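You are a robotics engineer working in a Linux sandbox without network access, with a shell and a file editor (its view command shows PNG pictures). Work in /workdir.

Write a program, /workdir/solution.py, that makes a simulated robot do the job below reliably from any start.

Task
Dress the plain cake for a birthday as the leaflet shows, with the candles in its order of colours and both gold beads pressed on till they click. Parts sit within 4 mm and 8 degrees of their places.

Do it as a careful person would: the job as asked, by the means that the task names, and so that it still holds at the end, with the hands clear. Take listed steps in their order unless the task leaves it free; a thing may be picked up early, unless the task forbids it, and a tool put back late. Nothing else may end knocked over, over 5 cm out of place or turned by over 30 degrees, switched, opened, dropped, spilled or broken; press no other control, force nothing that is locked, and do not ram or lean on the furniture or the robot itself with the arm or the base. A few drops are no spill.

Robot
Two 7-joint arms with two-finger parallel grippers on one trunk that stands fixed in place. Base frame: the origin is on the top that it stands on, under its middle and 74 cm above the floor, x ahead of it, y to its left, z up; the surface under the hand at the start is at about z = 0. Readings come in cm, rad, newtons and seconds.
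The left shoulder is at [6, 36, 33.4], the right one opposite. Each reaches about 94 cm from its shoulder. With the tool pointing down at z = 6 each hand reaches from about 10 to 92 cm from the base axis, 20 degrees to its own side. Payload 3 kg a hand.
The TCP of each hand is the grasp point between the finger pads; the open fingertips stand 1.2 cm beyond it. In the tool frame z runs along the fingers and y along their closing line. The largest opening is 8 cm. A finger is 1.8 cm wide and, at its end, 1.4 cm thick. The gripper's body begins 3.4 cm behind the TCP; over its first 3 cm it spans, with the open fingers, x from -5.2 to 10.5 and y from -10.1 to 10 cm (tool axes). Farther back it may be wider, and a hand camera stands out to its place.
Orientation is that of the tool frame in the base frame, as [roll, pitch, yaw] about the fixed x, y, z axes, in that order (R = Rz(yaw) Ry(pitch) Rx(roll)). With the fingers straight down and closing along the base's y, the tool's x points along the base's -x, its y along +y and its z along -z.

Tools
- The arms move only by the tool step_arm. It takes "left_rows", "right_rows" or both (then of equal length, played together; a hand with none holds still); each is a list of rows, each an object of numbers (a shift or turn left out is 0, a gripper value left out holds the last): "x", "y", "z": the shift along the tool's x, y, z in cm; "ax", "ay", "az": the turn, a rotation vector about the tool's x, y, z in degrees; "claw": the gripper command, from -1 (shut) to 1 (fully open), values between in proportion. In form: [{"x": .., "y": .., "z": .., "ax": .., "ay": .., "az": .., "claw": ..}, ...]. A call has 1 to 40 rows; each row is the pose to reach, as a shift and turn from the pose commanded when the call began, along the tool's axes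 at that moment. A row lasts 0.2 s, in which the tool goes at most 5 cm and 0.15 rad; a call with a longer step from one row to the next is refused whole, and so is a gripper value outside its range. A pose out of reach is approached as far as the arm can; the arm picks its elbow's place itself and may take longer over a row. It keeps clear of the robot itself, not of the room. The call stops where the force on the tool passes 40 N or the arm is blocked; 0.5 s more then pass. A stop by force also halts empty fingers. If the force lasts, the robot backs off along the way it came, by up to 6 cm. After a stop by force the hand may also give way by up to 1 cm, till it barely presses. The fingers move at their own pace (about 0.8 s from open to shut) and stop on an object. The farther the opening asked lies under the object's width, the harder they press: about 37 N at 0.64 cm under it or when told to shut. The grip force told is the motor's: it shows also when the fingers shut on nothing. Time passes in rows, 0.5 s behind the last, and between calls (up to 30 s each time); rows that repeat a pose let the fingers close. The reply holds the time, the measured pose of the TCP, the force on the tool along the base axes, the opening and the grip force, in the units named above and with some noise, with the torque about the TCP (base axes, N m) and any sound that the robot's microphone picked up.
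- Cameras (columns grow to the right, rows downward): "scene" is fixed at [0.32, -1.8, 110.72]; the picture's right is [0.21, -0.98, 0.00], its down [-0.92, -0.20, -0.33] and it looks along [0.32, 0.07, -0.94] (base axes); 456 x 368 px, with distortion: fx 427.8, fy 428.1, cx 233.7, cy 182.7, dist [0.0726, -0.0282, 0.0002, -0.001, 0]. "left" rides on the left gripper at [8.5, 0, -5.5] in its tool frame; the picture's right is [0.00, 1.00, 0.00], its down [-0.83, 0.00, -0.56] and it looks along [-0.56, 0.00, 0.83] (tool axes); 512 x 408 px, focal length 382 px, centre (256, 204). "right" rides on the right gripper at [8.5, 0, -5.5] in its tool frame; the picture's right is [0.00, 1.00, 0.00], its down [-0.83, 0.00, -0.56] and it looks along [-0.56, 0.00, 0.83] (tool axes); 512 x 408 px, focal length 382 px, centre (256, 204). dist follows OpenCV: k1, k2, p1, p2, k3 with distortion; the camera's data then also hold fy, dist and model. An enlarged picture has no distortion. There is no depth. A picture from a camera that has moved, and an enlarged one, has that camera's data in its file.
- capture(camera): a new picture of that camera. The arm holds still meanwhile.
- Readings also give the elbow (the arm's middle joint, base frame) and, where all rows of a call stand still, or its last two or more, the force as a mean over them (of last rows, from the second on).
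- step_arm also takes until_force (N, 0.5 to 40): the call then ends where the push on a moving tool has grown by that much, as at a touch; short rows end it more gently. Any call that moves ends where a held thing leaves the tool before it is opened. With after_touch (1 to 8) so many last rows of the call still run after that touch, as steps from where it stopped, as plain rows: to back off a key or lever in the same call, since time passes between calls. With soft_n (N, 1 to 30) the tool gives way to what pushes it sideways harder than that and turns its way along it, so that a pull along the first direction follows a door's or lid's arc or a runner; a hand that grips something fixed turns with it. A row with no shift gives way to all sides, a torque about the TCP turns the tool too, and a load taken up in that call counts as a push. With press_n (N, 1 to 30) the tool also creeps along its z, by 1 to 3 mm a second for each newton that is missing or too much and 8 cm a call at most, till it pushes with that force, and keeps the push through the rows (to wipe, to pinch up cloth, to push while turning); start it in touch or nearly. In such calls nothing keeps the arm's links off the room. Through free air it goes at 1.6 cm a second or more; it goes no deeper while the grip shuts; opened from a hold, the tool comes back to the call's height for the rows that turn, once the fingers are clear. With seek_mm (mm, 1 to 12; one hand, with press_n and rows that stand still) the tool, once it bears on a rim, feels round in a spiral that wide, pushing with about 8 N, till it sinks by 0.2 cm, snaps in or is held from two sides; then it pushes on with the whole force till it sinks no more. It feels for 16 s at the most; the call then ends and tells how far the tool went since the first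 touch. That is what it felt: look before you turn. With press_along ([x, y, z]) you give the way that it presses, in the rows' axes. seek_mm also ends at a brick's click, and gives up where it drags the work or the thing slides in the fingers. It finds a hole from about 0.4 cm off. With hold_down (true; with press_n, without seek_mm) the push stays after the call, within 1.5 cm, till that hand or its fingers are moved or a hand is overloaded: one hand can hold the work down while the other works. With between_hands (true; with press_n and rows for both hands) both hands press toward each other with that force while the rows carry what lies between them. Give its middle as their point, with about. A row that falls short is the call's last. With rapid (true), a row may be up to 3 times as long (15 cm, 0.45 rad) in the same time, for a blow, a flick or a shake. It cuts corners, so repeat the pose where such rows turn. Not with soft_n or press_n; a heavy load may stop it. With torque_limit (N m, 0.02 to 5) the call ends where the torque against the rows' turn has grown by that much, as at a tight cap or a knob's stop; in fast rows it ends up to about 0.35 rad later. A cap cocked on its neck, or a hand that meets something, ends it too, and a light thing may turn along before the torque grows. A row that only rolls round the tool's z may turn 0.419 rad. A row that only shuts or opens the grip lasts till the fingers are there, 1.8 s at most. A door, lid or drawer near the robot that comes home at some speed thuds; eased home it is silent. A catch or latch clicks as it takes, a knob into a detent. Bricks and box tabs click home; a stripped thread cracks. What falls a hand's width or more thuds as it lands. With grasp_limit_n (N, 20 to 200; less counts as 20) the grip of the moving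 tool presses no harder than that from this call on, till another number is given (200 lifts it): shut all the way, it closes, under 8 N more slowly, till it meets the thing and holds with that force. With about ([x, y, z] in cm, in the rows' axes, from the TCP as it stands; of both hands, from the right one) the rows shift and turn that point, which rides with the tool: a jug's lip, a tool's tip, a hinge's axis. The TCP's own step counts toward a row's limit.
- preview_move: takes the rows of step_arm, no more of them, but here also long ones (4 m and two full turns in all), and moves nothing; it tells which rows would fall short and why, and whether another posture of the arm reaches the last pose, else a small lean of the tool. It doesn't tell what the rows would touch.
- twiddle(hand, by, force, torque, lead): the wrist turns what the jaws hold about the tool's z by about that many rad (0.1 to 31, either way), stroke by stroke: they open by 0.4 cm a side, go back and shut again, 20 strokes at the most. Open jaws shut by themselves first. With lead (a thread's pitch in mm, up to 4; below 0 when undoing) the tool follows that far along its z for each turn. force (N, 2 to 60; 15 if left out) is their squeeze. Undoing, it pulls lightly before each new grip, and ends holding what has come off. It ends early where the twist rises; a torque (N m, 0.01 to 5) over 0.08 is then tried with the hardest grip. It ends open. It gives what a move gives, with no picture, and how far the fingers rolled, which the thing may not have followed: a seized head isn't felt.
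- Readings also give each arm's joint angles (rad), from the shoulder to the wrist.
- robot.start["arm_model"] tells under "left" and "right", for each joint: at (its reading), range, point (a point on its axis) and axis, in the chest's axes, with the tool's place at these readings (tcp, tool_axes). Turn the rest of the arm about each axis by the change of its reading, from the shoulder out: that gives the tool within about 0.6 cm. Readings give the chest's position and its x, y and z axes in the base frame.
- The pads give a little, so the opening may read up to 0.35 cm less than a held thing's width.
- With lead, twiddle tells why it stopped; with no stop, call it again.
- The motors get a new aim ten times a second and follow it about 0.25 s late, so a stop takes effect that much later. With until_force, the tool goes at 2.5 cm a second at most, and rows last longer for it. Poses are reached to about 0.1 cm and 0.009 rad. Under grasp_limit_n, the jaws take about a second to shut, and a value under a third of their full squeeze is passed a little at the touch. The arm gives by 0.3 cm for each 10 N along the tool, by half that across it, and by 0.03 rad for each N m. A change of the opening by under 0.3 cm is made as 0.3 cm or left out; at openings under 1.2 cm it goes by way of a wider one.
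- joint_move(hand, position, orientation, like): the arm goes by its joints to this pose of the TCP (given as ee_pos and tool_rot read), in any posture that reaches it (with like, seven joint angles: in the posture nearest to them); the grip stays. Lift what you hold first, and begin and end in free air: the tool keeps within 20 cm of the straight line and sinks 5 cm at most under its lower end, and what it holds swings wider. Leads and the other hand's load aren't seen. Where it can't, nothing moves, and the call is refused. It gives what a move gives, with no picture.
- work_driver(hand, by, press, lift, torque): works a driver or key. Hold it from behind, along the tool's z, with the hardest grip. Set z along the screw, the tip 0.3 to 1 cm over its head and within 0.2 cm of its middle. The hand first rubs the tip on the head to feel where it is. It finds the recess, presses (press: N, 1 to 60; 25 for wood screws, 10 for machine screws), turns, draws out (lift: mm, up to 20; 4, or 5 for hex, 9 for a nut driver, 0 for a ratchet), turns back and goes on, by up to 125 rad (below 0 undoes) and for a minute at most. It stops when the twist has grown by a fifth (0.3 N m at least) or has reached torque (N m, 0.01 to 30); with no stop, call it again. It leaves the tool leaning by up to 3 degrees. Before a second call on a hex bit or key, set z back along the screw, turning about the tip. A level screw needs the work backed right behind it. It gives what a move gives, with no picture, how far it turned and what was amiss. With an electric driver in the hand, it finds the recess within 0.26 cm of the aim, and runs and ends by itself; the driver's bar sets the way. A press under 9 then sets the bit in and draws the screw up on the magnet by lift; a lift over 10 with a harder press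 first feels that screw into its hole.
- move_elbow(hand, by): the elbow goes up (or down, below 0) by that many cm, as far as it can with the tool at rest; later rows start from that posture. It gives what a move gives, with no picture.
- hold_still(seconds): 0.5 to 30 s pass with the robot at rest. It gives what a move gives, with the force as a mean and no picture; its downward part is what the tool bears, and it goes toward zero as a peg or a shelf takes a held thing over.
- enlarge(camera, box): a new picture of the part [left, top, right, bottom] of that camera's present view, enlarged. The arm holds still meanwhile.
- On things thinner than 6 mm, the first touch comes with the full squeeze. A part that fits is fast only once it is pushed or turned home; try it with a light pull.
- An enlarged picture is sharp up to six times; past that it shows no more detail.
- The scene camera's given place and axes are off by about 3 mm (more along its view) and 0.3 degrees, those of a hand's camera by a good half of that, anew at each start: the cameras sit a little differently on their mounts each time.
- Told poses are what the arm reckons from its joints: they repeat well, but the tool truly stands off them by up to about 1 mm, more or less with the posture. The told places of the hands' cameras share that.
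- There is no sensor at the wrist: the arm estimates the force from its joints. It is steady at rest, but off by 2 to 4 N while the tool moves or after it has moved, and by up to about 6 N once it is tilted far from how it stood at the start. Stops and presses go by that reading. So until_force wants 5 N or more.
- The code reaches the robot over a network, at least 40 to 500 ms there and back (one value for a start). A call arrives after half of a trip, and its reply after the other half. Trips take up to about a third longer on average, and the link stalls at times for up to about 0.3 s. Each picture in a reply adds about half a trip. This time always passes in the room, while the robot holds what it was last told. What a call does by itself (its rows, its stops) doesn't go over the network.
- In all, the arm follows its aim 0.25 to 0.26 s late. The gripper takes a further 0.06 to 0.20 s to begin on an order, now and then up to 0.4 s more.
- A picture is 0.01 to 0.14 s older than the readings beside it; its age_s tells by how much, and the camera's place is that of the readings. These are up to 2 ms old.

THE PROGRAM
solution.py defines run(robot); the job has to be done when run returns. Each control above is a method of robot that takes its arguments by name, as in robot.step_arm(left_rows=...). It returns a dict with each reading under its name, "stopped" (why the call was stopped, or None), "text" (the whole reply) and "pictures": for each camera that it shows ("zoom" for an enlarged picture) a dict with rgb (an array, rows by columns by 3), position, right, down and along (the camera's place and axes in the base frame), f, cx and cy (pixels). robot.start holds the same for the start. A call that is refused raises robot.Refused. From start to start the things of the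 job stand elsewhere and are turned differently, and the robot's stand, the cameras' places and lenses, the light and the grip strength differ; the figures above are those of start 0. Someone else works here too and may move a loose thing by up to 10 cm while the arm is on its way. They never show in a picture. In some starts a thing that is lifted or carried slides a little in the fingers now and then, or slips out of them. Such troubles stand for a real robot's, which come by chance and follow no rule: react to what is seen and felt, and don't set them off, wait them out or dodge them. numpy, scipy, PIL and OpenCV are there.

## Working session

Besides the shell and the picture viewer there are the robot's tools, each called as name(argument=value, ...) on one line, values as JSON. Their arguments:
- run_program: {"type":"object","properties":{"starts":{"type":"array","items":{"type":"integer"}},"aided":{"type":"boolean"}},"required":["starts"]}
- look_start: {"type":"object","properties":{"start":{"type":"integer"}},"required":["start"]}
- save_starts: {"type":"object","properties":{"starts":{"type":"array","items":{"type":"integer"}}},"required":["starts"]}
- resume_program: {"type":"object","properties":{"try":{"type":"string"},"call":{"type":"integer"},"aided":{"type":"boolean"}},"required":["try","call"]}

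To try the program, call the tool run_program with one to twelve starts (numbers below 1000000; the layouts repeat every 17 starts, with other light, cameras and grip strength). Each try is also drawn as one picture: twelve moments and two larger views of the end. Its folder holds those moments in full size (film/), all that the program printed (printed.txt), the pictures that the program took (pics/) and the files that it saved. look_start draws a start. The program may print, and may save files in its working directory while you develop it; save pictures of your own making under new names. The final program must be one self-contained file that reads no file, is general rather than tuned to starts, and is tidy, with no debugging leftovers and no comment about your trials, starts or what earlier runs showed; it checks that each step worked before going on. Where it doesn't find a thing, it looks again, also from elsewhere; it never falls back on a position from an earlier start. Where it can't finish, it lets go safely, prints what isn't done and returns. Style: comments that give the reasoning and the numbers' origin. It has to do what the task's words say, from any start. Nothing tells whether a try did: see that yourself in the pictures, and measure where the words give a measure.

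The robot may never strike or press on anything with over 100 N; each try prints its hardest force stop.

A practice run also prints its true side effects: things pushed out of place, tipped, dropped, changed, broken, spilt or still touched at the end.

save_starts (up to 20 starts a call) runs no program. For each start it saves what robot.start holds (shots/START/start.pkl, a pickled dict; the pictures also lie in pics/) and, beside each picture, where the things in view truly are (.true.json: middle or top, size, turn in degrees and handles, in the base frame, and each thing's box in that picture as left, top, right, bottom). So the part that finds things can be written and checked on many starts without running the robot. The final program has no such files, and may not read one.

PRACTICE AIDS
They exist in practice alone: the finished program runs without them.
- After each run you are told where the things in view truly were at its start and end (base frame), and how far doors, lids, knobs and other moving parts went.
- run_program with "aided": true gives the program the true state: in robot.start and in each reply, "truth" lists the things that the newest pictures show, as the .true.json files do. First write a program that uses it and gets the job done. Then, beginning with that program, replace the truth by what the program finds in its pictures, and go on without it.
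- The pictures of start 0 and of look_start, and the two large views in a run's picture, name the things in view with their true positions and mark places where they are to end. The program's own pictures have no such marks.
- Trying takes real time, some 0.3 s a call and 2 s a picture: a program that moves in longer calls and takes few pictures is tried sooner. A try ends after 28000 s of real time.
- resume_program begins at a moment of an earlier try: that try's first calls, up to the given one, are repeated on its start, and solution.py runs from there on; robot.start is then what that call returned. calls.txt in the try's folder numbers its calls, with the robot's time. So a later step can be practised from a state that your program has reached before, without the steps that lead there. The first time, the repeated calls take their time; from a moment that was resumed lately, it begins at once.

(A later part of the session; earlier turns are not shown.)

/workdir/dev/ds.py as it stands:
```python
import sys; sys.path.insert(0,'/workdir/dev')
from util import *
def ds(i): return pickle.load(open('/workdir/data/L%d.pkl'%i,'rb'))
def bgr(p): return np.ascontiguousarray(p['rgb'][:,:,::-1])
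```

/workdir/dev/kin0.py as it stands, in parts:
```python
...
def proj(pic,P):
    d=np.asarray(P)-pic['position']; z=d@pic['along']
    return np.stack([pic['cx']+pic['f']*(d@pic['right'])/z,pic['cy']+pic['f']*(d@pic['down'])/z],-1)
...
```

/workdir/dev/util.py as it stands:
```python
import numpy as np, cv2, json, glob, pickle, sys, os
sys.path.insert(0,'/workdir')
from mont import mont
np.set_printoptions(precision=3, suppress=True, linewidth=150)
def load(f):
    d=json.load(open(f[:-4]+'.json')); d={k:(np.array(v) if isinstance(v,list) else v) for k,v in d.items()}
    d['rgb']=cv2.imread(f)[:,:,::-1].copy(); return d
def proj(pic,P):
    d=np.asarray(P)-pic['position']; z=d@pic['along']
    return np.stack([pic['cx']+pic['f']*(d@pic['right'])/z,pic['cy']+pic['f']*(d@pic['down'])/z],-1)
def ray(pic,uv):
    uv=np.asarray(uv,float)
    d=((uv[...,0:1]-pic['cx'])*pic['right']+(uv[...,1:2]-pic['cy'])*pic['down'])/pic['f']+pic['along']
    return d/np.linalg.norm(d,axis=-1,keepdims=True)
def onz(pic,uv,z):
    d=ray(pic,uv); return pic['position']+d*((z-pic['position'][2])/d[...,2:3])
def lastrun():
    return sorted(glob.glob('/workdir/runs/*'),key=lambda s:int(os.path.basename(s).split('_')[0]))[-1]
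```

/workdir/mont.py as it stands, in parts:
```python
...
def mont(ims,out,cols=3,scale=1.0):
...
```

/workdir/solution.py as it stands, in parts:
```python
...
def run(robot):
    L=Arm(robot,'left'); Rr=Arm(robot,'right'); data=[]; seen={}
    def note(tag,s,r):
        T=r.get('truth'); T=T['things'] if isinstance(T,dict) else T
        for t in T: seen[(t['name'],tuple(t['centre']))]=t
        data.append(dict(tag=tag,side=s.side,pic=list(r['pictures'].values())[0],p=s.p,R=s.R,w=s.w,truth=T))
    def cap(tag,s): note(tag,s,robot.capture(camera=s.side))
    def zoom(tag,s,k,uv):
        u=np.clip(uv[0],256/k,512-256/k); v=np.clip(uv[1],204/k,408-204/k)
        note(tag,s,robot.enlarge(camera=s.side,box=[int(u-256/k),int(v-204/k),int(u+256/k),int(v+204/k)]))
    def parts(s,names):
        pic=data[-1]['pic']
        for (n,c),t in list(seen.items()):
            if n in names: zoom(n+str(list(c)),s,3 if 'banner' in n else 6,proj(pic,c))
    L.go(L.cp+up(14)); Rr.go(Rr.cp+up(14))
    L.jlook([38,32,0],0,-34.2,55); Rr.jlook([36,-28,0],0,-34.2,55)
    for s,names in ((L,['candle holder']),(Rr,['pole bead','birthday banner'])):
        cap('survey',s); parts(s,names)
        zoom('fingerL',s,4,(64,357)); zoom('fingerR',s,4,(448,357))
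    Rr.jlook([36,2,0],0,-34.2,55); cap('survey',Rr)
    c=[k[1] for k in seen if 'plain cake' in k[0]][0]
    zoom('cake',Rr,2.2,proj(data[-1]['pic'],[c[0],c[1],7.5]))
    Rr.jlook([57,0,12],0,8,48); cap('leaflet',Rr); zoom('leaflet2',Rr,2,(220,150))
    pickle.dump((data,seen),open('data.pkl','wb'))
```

View /workdir/v/a.png

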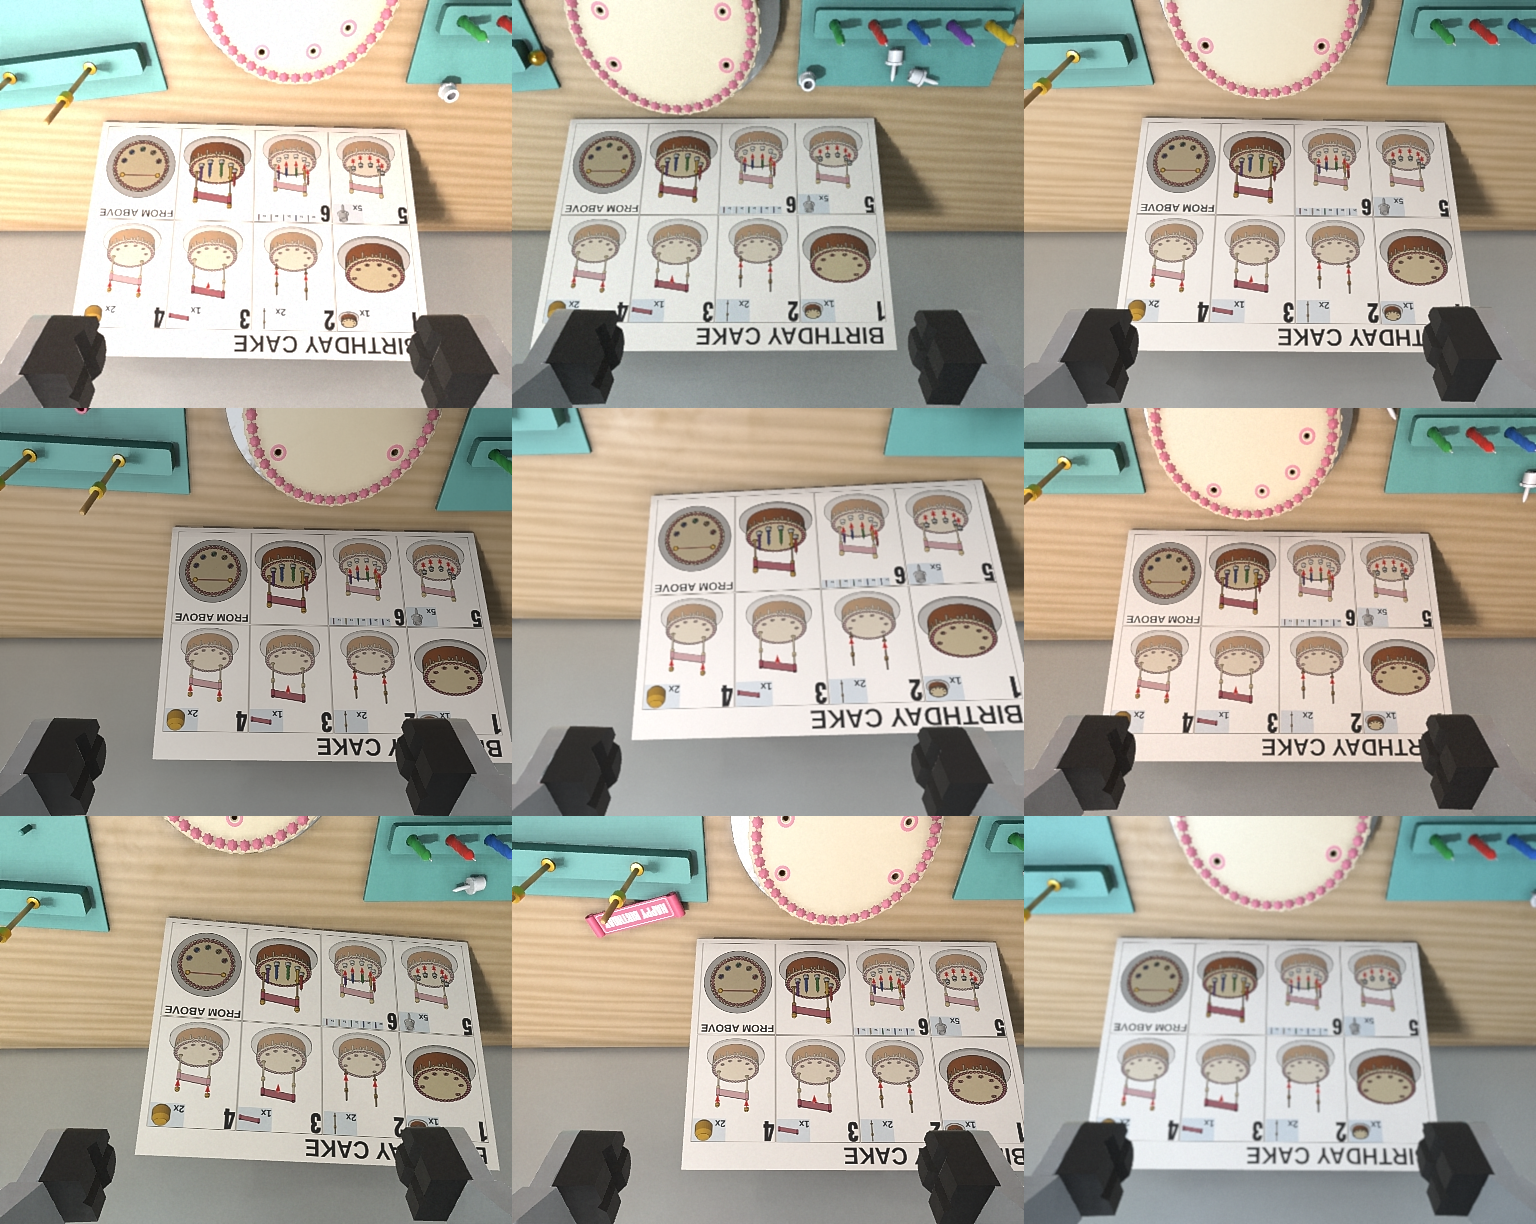

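View /workdir/v/b.png

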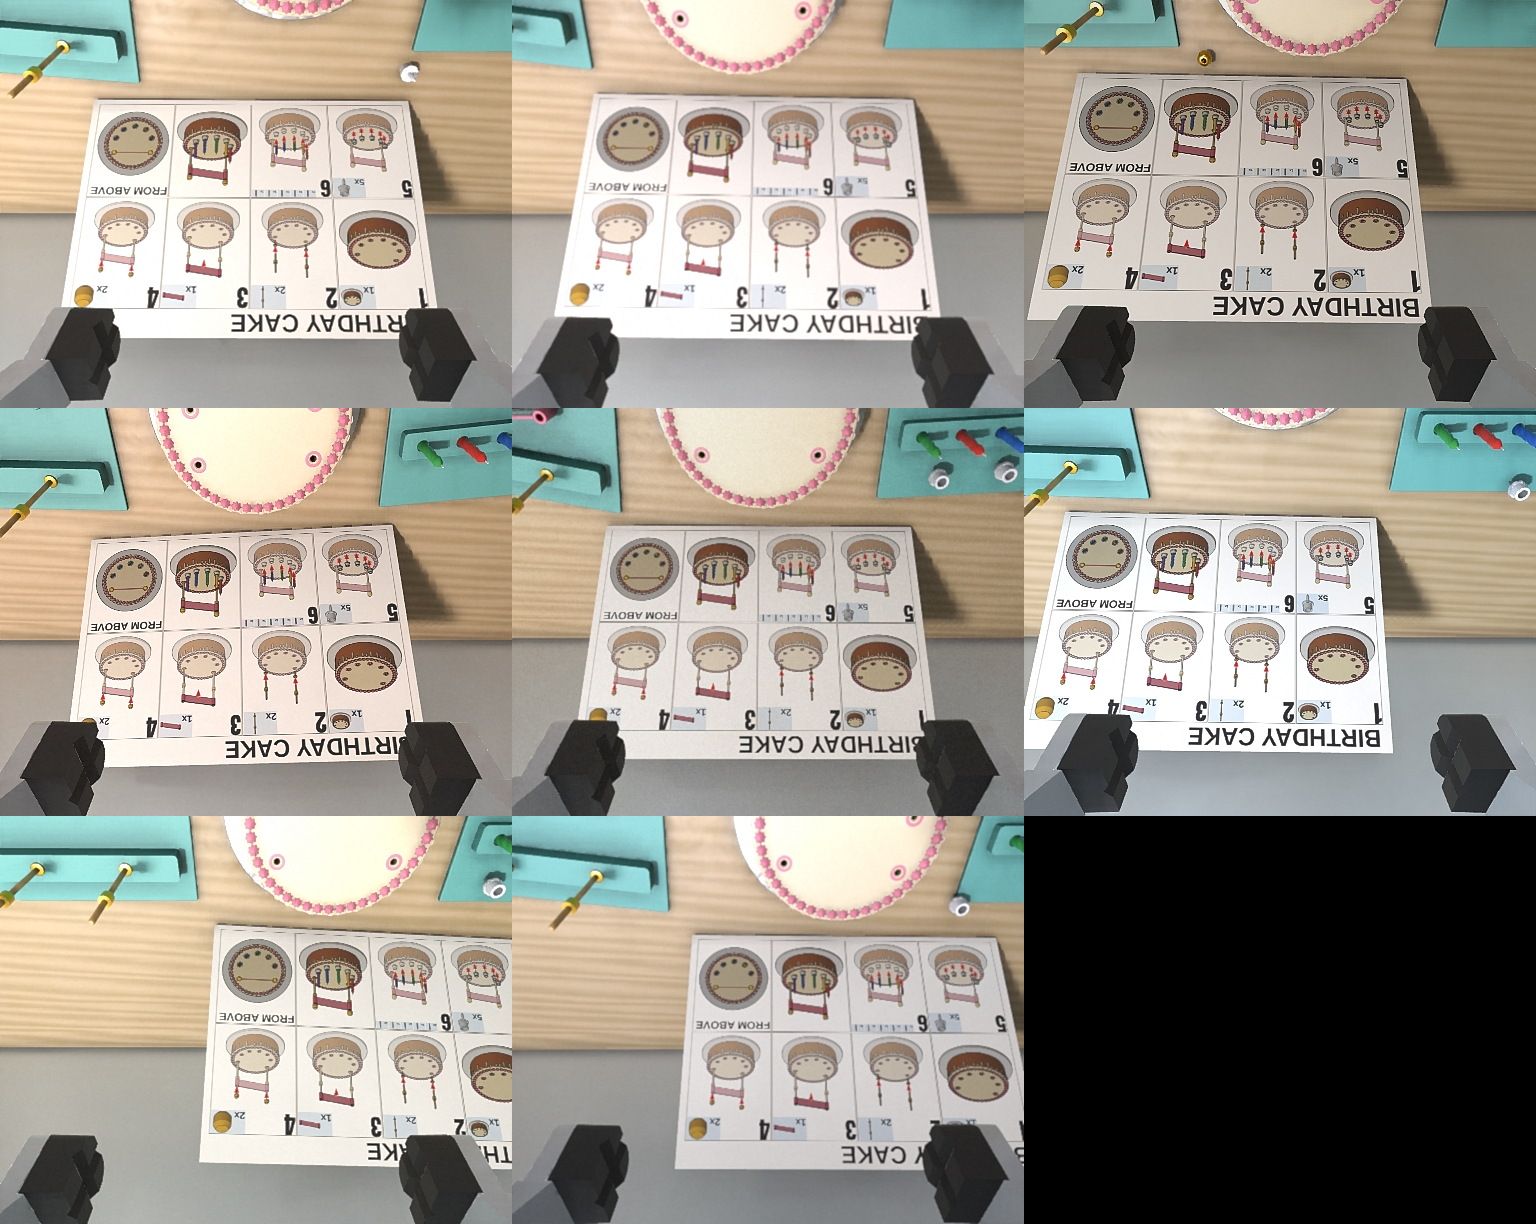

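```bash
cd /workdir; cat > dev/v1.py <<'E'
from ds import *
for name,k in (('a',0),('b',1)):
    ims=[]
    for i in range(17):
        data,seen=ds(i)
        ims.append(bgr([d for d in data if d['tag']=='survey'][k]['pic']))
    mont(ims,'v/%s.png'%name,5,0.78)
E
python3 dev/v1.py
```

```text
(no output)
```

View /workdir/v/a.png

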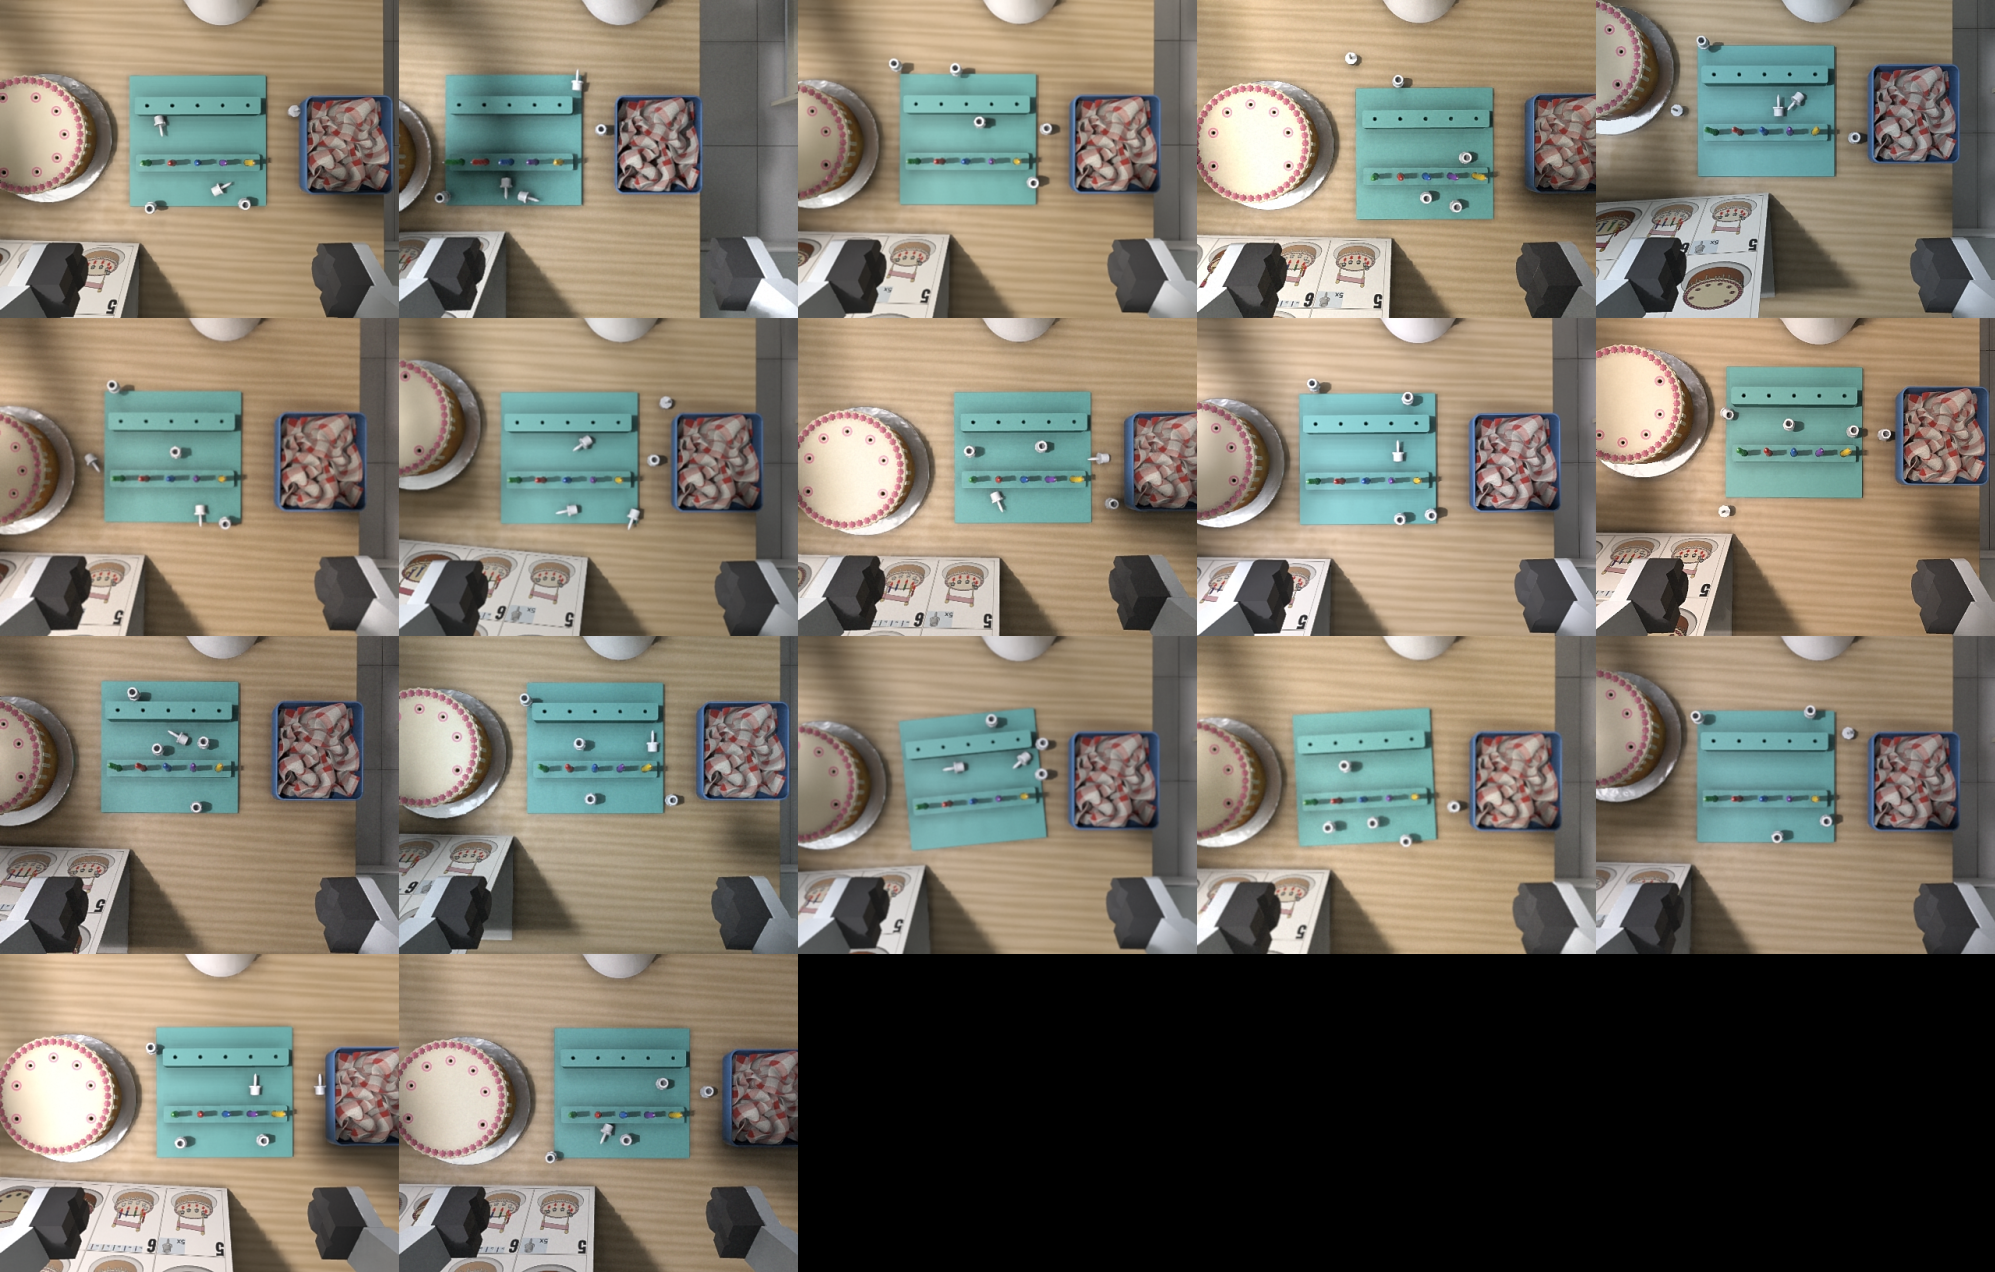

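View /workdir/v/b.png

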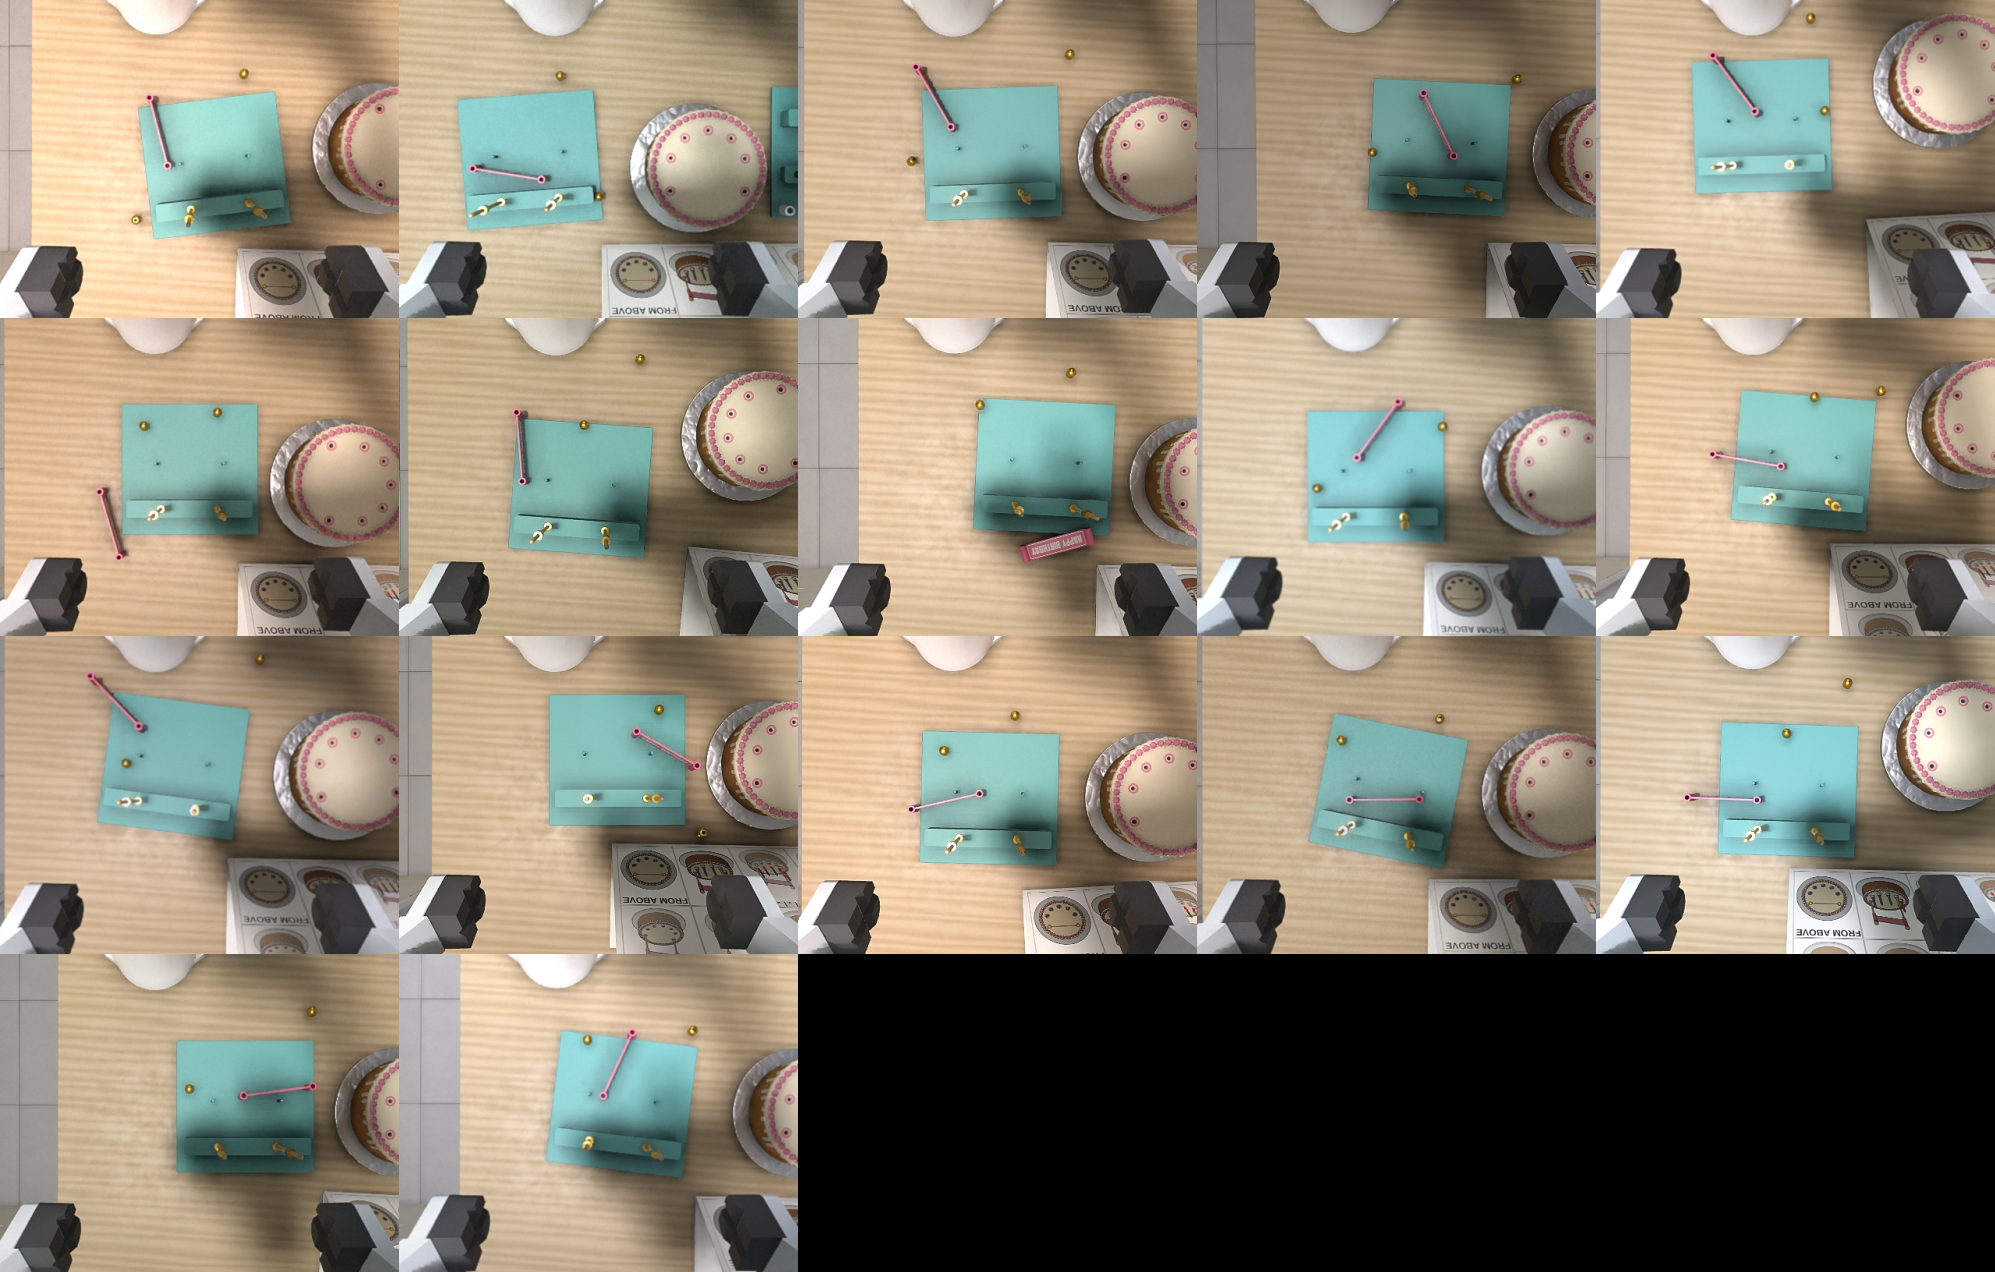

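```bash
cd /workdir; cat > dev/v1.py <<'E'
from ds import *
for name,k in (('a','candle holder'),('b','pole bead')):
    ims=[]
    for i in range(17):
        data,seen=ds(i)
        for d in data:
            if d['tag'].startswith(k):
                c=eval(d['tag'][len(k):]); t=seen[(k,tuple(c))]
                u,v=proj(d['pic'],c); im=cv2.getRectSubPix(bgr(d['pic']),(190,190) if k[0]=='c' else (120,120),(float(u),float(v)))
                if k[0]=='p': im=cv2.resize(im,None,fx=1.7,fy=1.7,interpolation=cv2.INTER_CUBIC)
                else: im=cv2.resize(im,None,fx=.8,fy=.8,interpolation=cv2.INTER_AREA)
                cv2.putText(im,'%d t%s z%.1f'%(i,t.get('tilt'),c[2]),(2,12),0,0.42,(0,0,255),1)
                ims.append(im)
    mont(ims,'v/%s.png'%name,13 if k[0]=='c' else 9,1)
print(t)
E
python3 dev/v1.py
```

```text
{'name': 'pole bead', 'centre': [23.0, -30.3, 1.7], 'size': [1.7, 1.7, 1.7], 'yaw': -39.0, 'tilt': 0, 'foot_top_z': [0.8, 2.5]}
```

View /workdir/v/a.png

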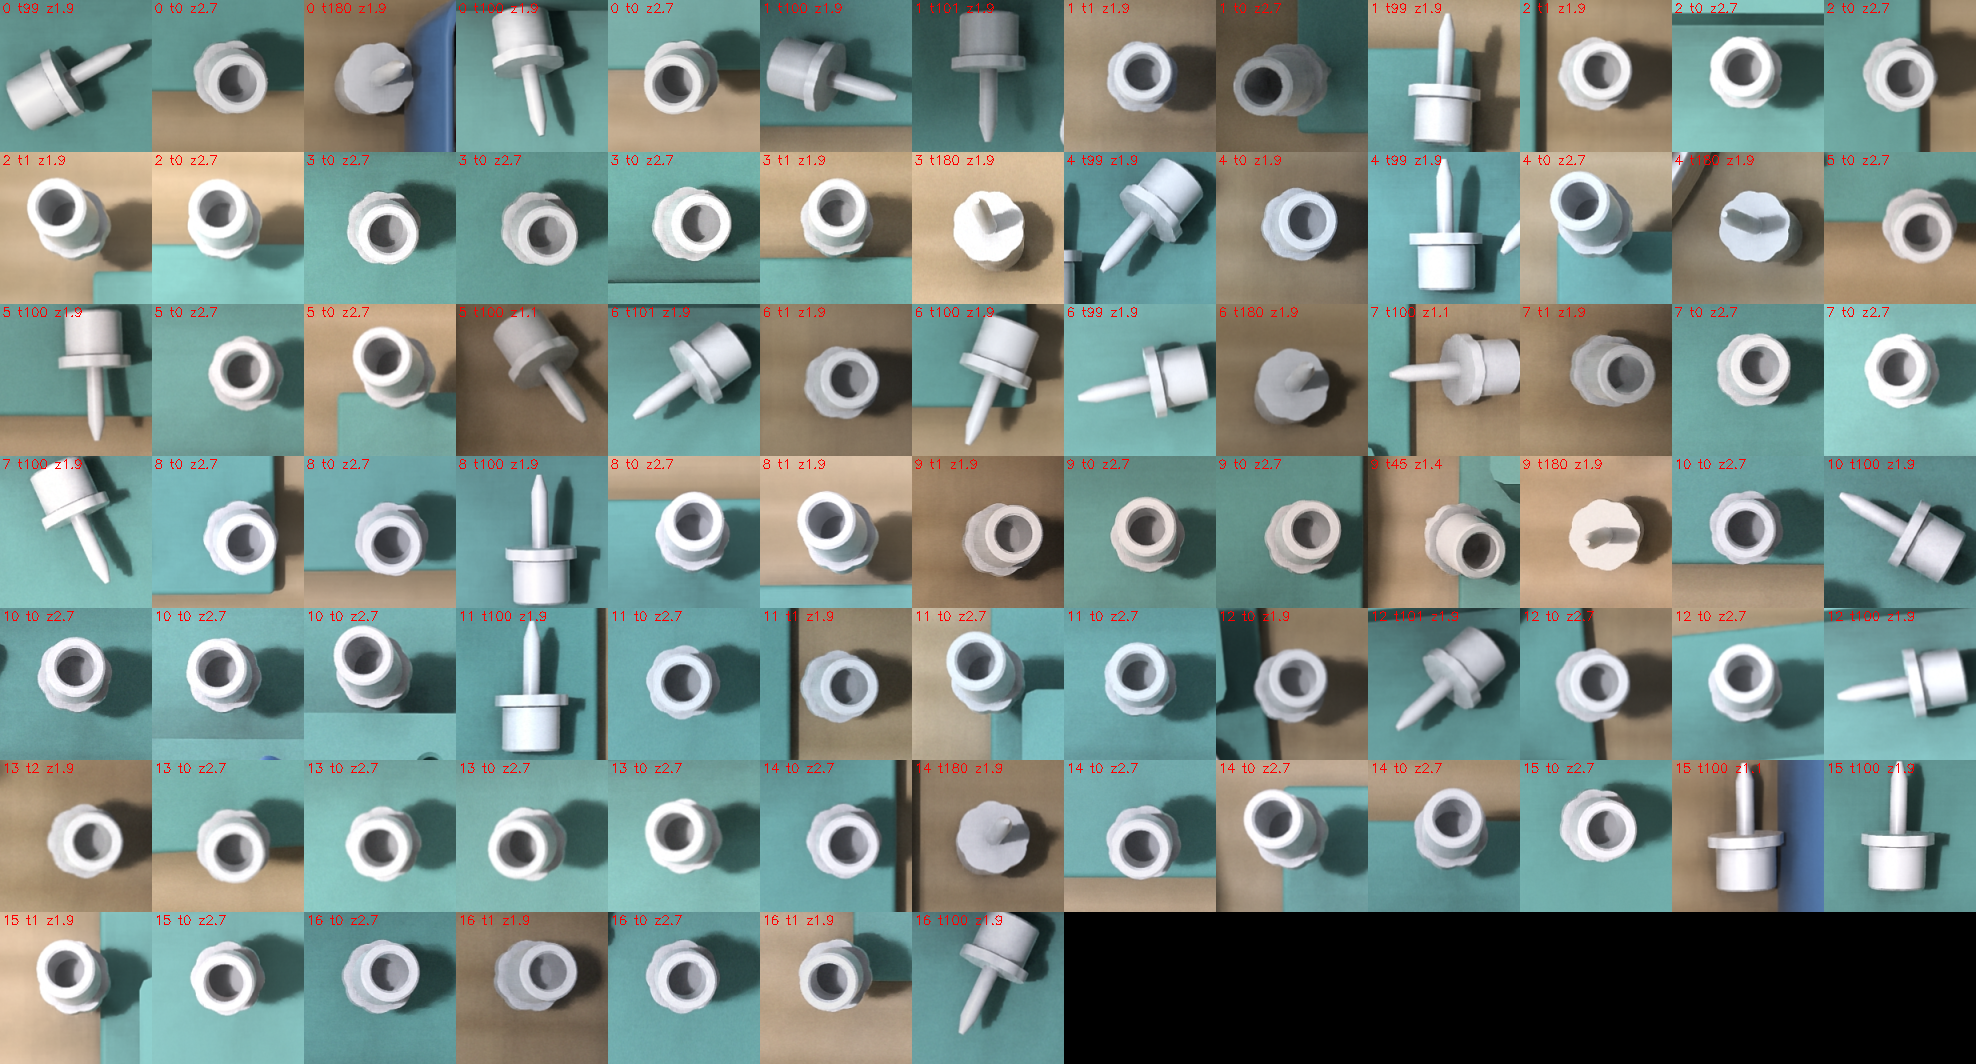

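View /workdir/v/b.png

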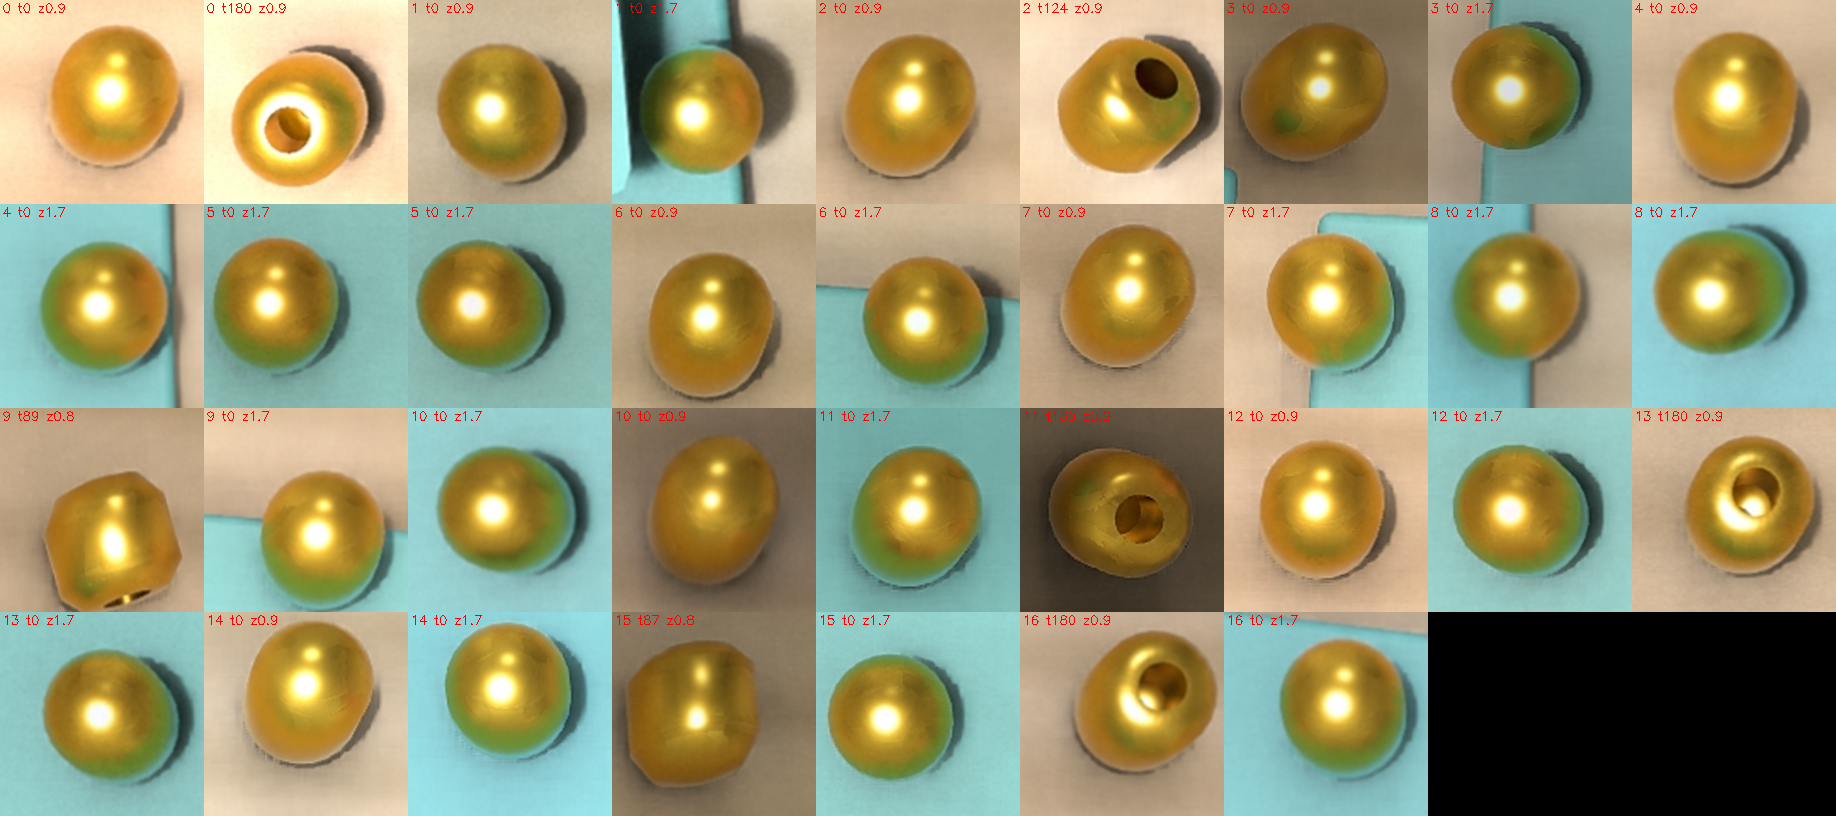

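```bash
cd /workdir
cat > dev/v1.py <<'E'
from ds import *
ims=[]
for i in (0,3,5):
    data,seen=ds(i)
    ims+=[bgr(d['pic']) for d in data if d['tag'].startswith('finger')]
mont(ims,'v/a.png',4,.9)
ims=[]
for i in (0,3,7,11):
    data,seen=ds(i)
    ims+=[bgr(d['pic']) for d in data if d['tag'].startswith(('cake','birthday','leaflet2'))]
mont(ims,'v/b.png',3,.9)
for i in range(17):
    data,seen=ds(i)
    for k,t in seen.items():
        if 'birthday banner'==k[0] : print(i,t['centre'],t['yaw'],t['tilt'],end=' | ')
    print([round(d['pic']['f'],1) for d in data if d['tag']=='survey'])
names={}
for i in range(17):
    for k,t in ds(i)[1].items(): names.setdefault(k[0],t)
for n,t in names.items(): print(t)
print({k:v for k,v in data[1]['pic'].items() if k!='rgb'})
E
python3 dev/v1.py
```

```text
0 [31.2, -35.1, 2.3] 15.0 0 | [381.5, 381.5, 381.5]
1 [38.5, -43.6, 2.3] 81.0 0 | [381.5, 381.5, 381.5]
2 [25.1, -39.1, 2.3] 30.0 0 | [381.5, 381.5, 381.5]
3 [30.4, -20.6, 2.3] 25.0 0 | [381.5, 381.5, 381.5]
4 [22.9, -38.5, 2.3] -143.0 0 | [381.5, 381.5, 381.5]
5 [44.2, -43.6, 1.5] 16.0 0 | [381.5, 381.5, 381.5]
6 [30.4, -42.0, 2.3] -176.0 0 | [381.5, 381.5, 381.5]
7 [48.2, -17.4, 1.1] -74.0 90 | [381.5, 381.5, 381.5]
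8 [28.1, -31.1, 2.3] 144.0 0 | [381.5, 381.5, 381.5]
9 [32.9, -36.6, 2.3] 80.0 0 | [381.5, 381.5, 381.5]
10 [19.6, -42.5, 2.3] 44.0 0 | [381.5, 381.5, 381.5]
11 [27.9, -16.1, 2.3] -120.0 0 | [381.5, 381.5, 381.5]
12 [37.0, -36.8, 2.3] 103.0 0 | [381.5, 381.5, 381.5]
13 [36.8, -30.2, 2.3] -90.0 0 | [381.5, 381.5, 381.5]
14 [36.9, -40.6, 2.3] 88.0 0 | [381.5, 381.5, 381.5]
15 [31.9, -14.3, 2.3] 98.0 0 | [381.5, 381.5, 381.5]
16 [27.6, -25.0, 2.3] 156.0 0 | [381.5, 381.5, 381.5]
{'name': 'iced plain cake', 'centre': [33.9, 4.0, 3.8], 'size': [23.6, 23.6, 7.5], 'yaw': -179.0, 'tilt': 0, 'foot_top_z': [0.0, 7.5]}
{'name': 'candle holder', 'centre': [42.9, 35.9, 1.9], 'size': [2.1, 2.1, 3.7], 'yaw': -160.0, 'tilt': 99, 'foot_top_z': [0.1, 3.7]}
{'name': 'red candle', 'centre': [38.5, 27.1, 4.4], 'size': [1.0, 1.0, 7.2], 'yaw': -90.0, 'tilt': 0, 'foot_top_z': [0.8, 8.0]}
{'name': 'yellow candle', 'centre': [38.5, 40.3, 4.4], 'size': [1.0, 1.0, 7.2], 'yaw': -90.0, 'tilt': 0, 'foot_top_z': [0.8, 8.0]}
{'name': 'green candle', 'centre': [38.5, 22.7, 4.4], 'size': [1.0, 1.0, 7.2], 'yaw': -90.0, 'tilt': 0, 'foot_top_z': [0.8, 8.0]}
{'name': 'blue candle', 'centre': [38.5, 31.5, 4.4], 'size': [1.0, 1.0, 7.2], 'yaw': -90.0, 'tilt': 0, 'foot_top_z': [0.8, 8.0]}
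{'name': 'purple candle', 'centre': [38.5, 35.9, 4.4], 'size': [1.0, 1.0, 7.2], 'yaw': -90.0, 'tilt': 0, 'foot_top_z': [0.8, 8.0]}
{'name': 'banner pole', 'centre': [43.3, -19.6, 8.4], 'size': [1.5, 1.5, 15.0], 'yaw': -83.0, 'tilt': 0, 'foot_top_z': [0.9, 15.9]}
{'name': 'birthday banner', 'centre': [31.2, -35.1, 2.3], 'size': [13.3, 1.3, 3.0], 'yaw': 15.0, 'tilt': 0, 'foot_top_z': [0.8, 3.8]}
{'name': 'pole bead', 'centre': [20.5, -20.1, 0.9], 'size': [1.7, 1.7, 1.7], 'yaw': 62.0, 'tilt': 0, 'foot_top_z': [0.0, 1.7]}
{'name': 'birthday cake leaflet', 'centre': [57.3, -1.9, 13.3], 'size': [42.0, 19.3, 26.5], 'yaw': -91.0, 'tilt': 0, 'foot_top_z': [0.0, 26.5]}
{'name': 'banner board', 'centre': [36.5, -29.3, 1.6], 'size': [25.0, 24.0, 3.2], 'yaw': -91.0, 'tilt': 0, 'foot_top_z': [0.0, 3.2]}
{'position': array([37.94, 31.97, 55.06]), 'right': array([-0.001,  1.   ,  0.004]), 'down': array([ 1.   ,  0.001, -0.001]), 'along': array([-0.001,  0.004, -1.   ]), 'f': 2289.1, 'cx': -227.0, 'cy': 420.0, 'age_s': 0.132}
```

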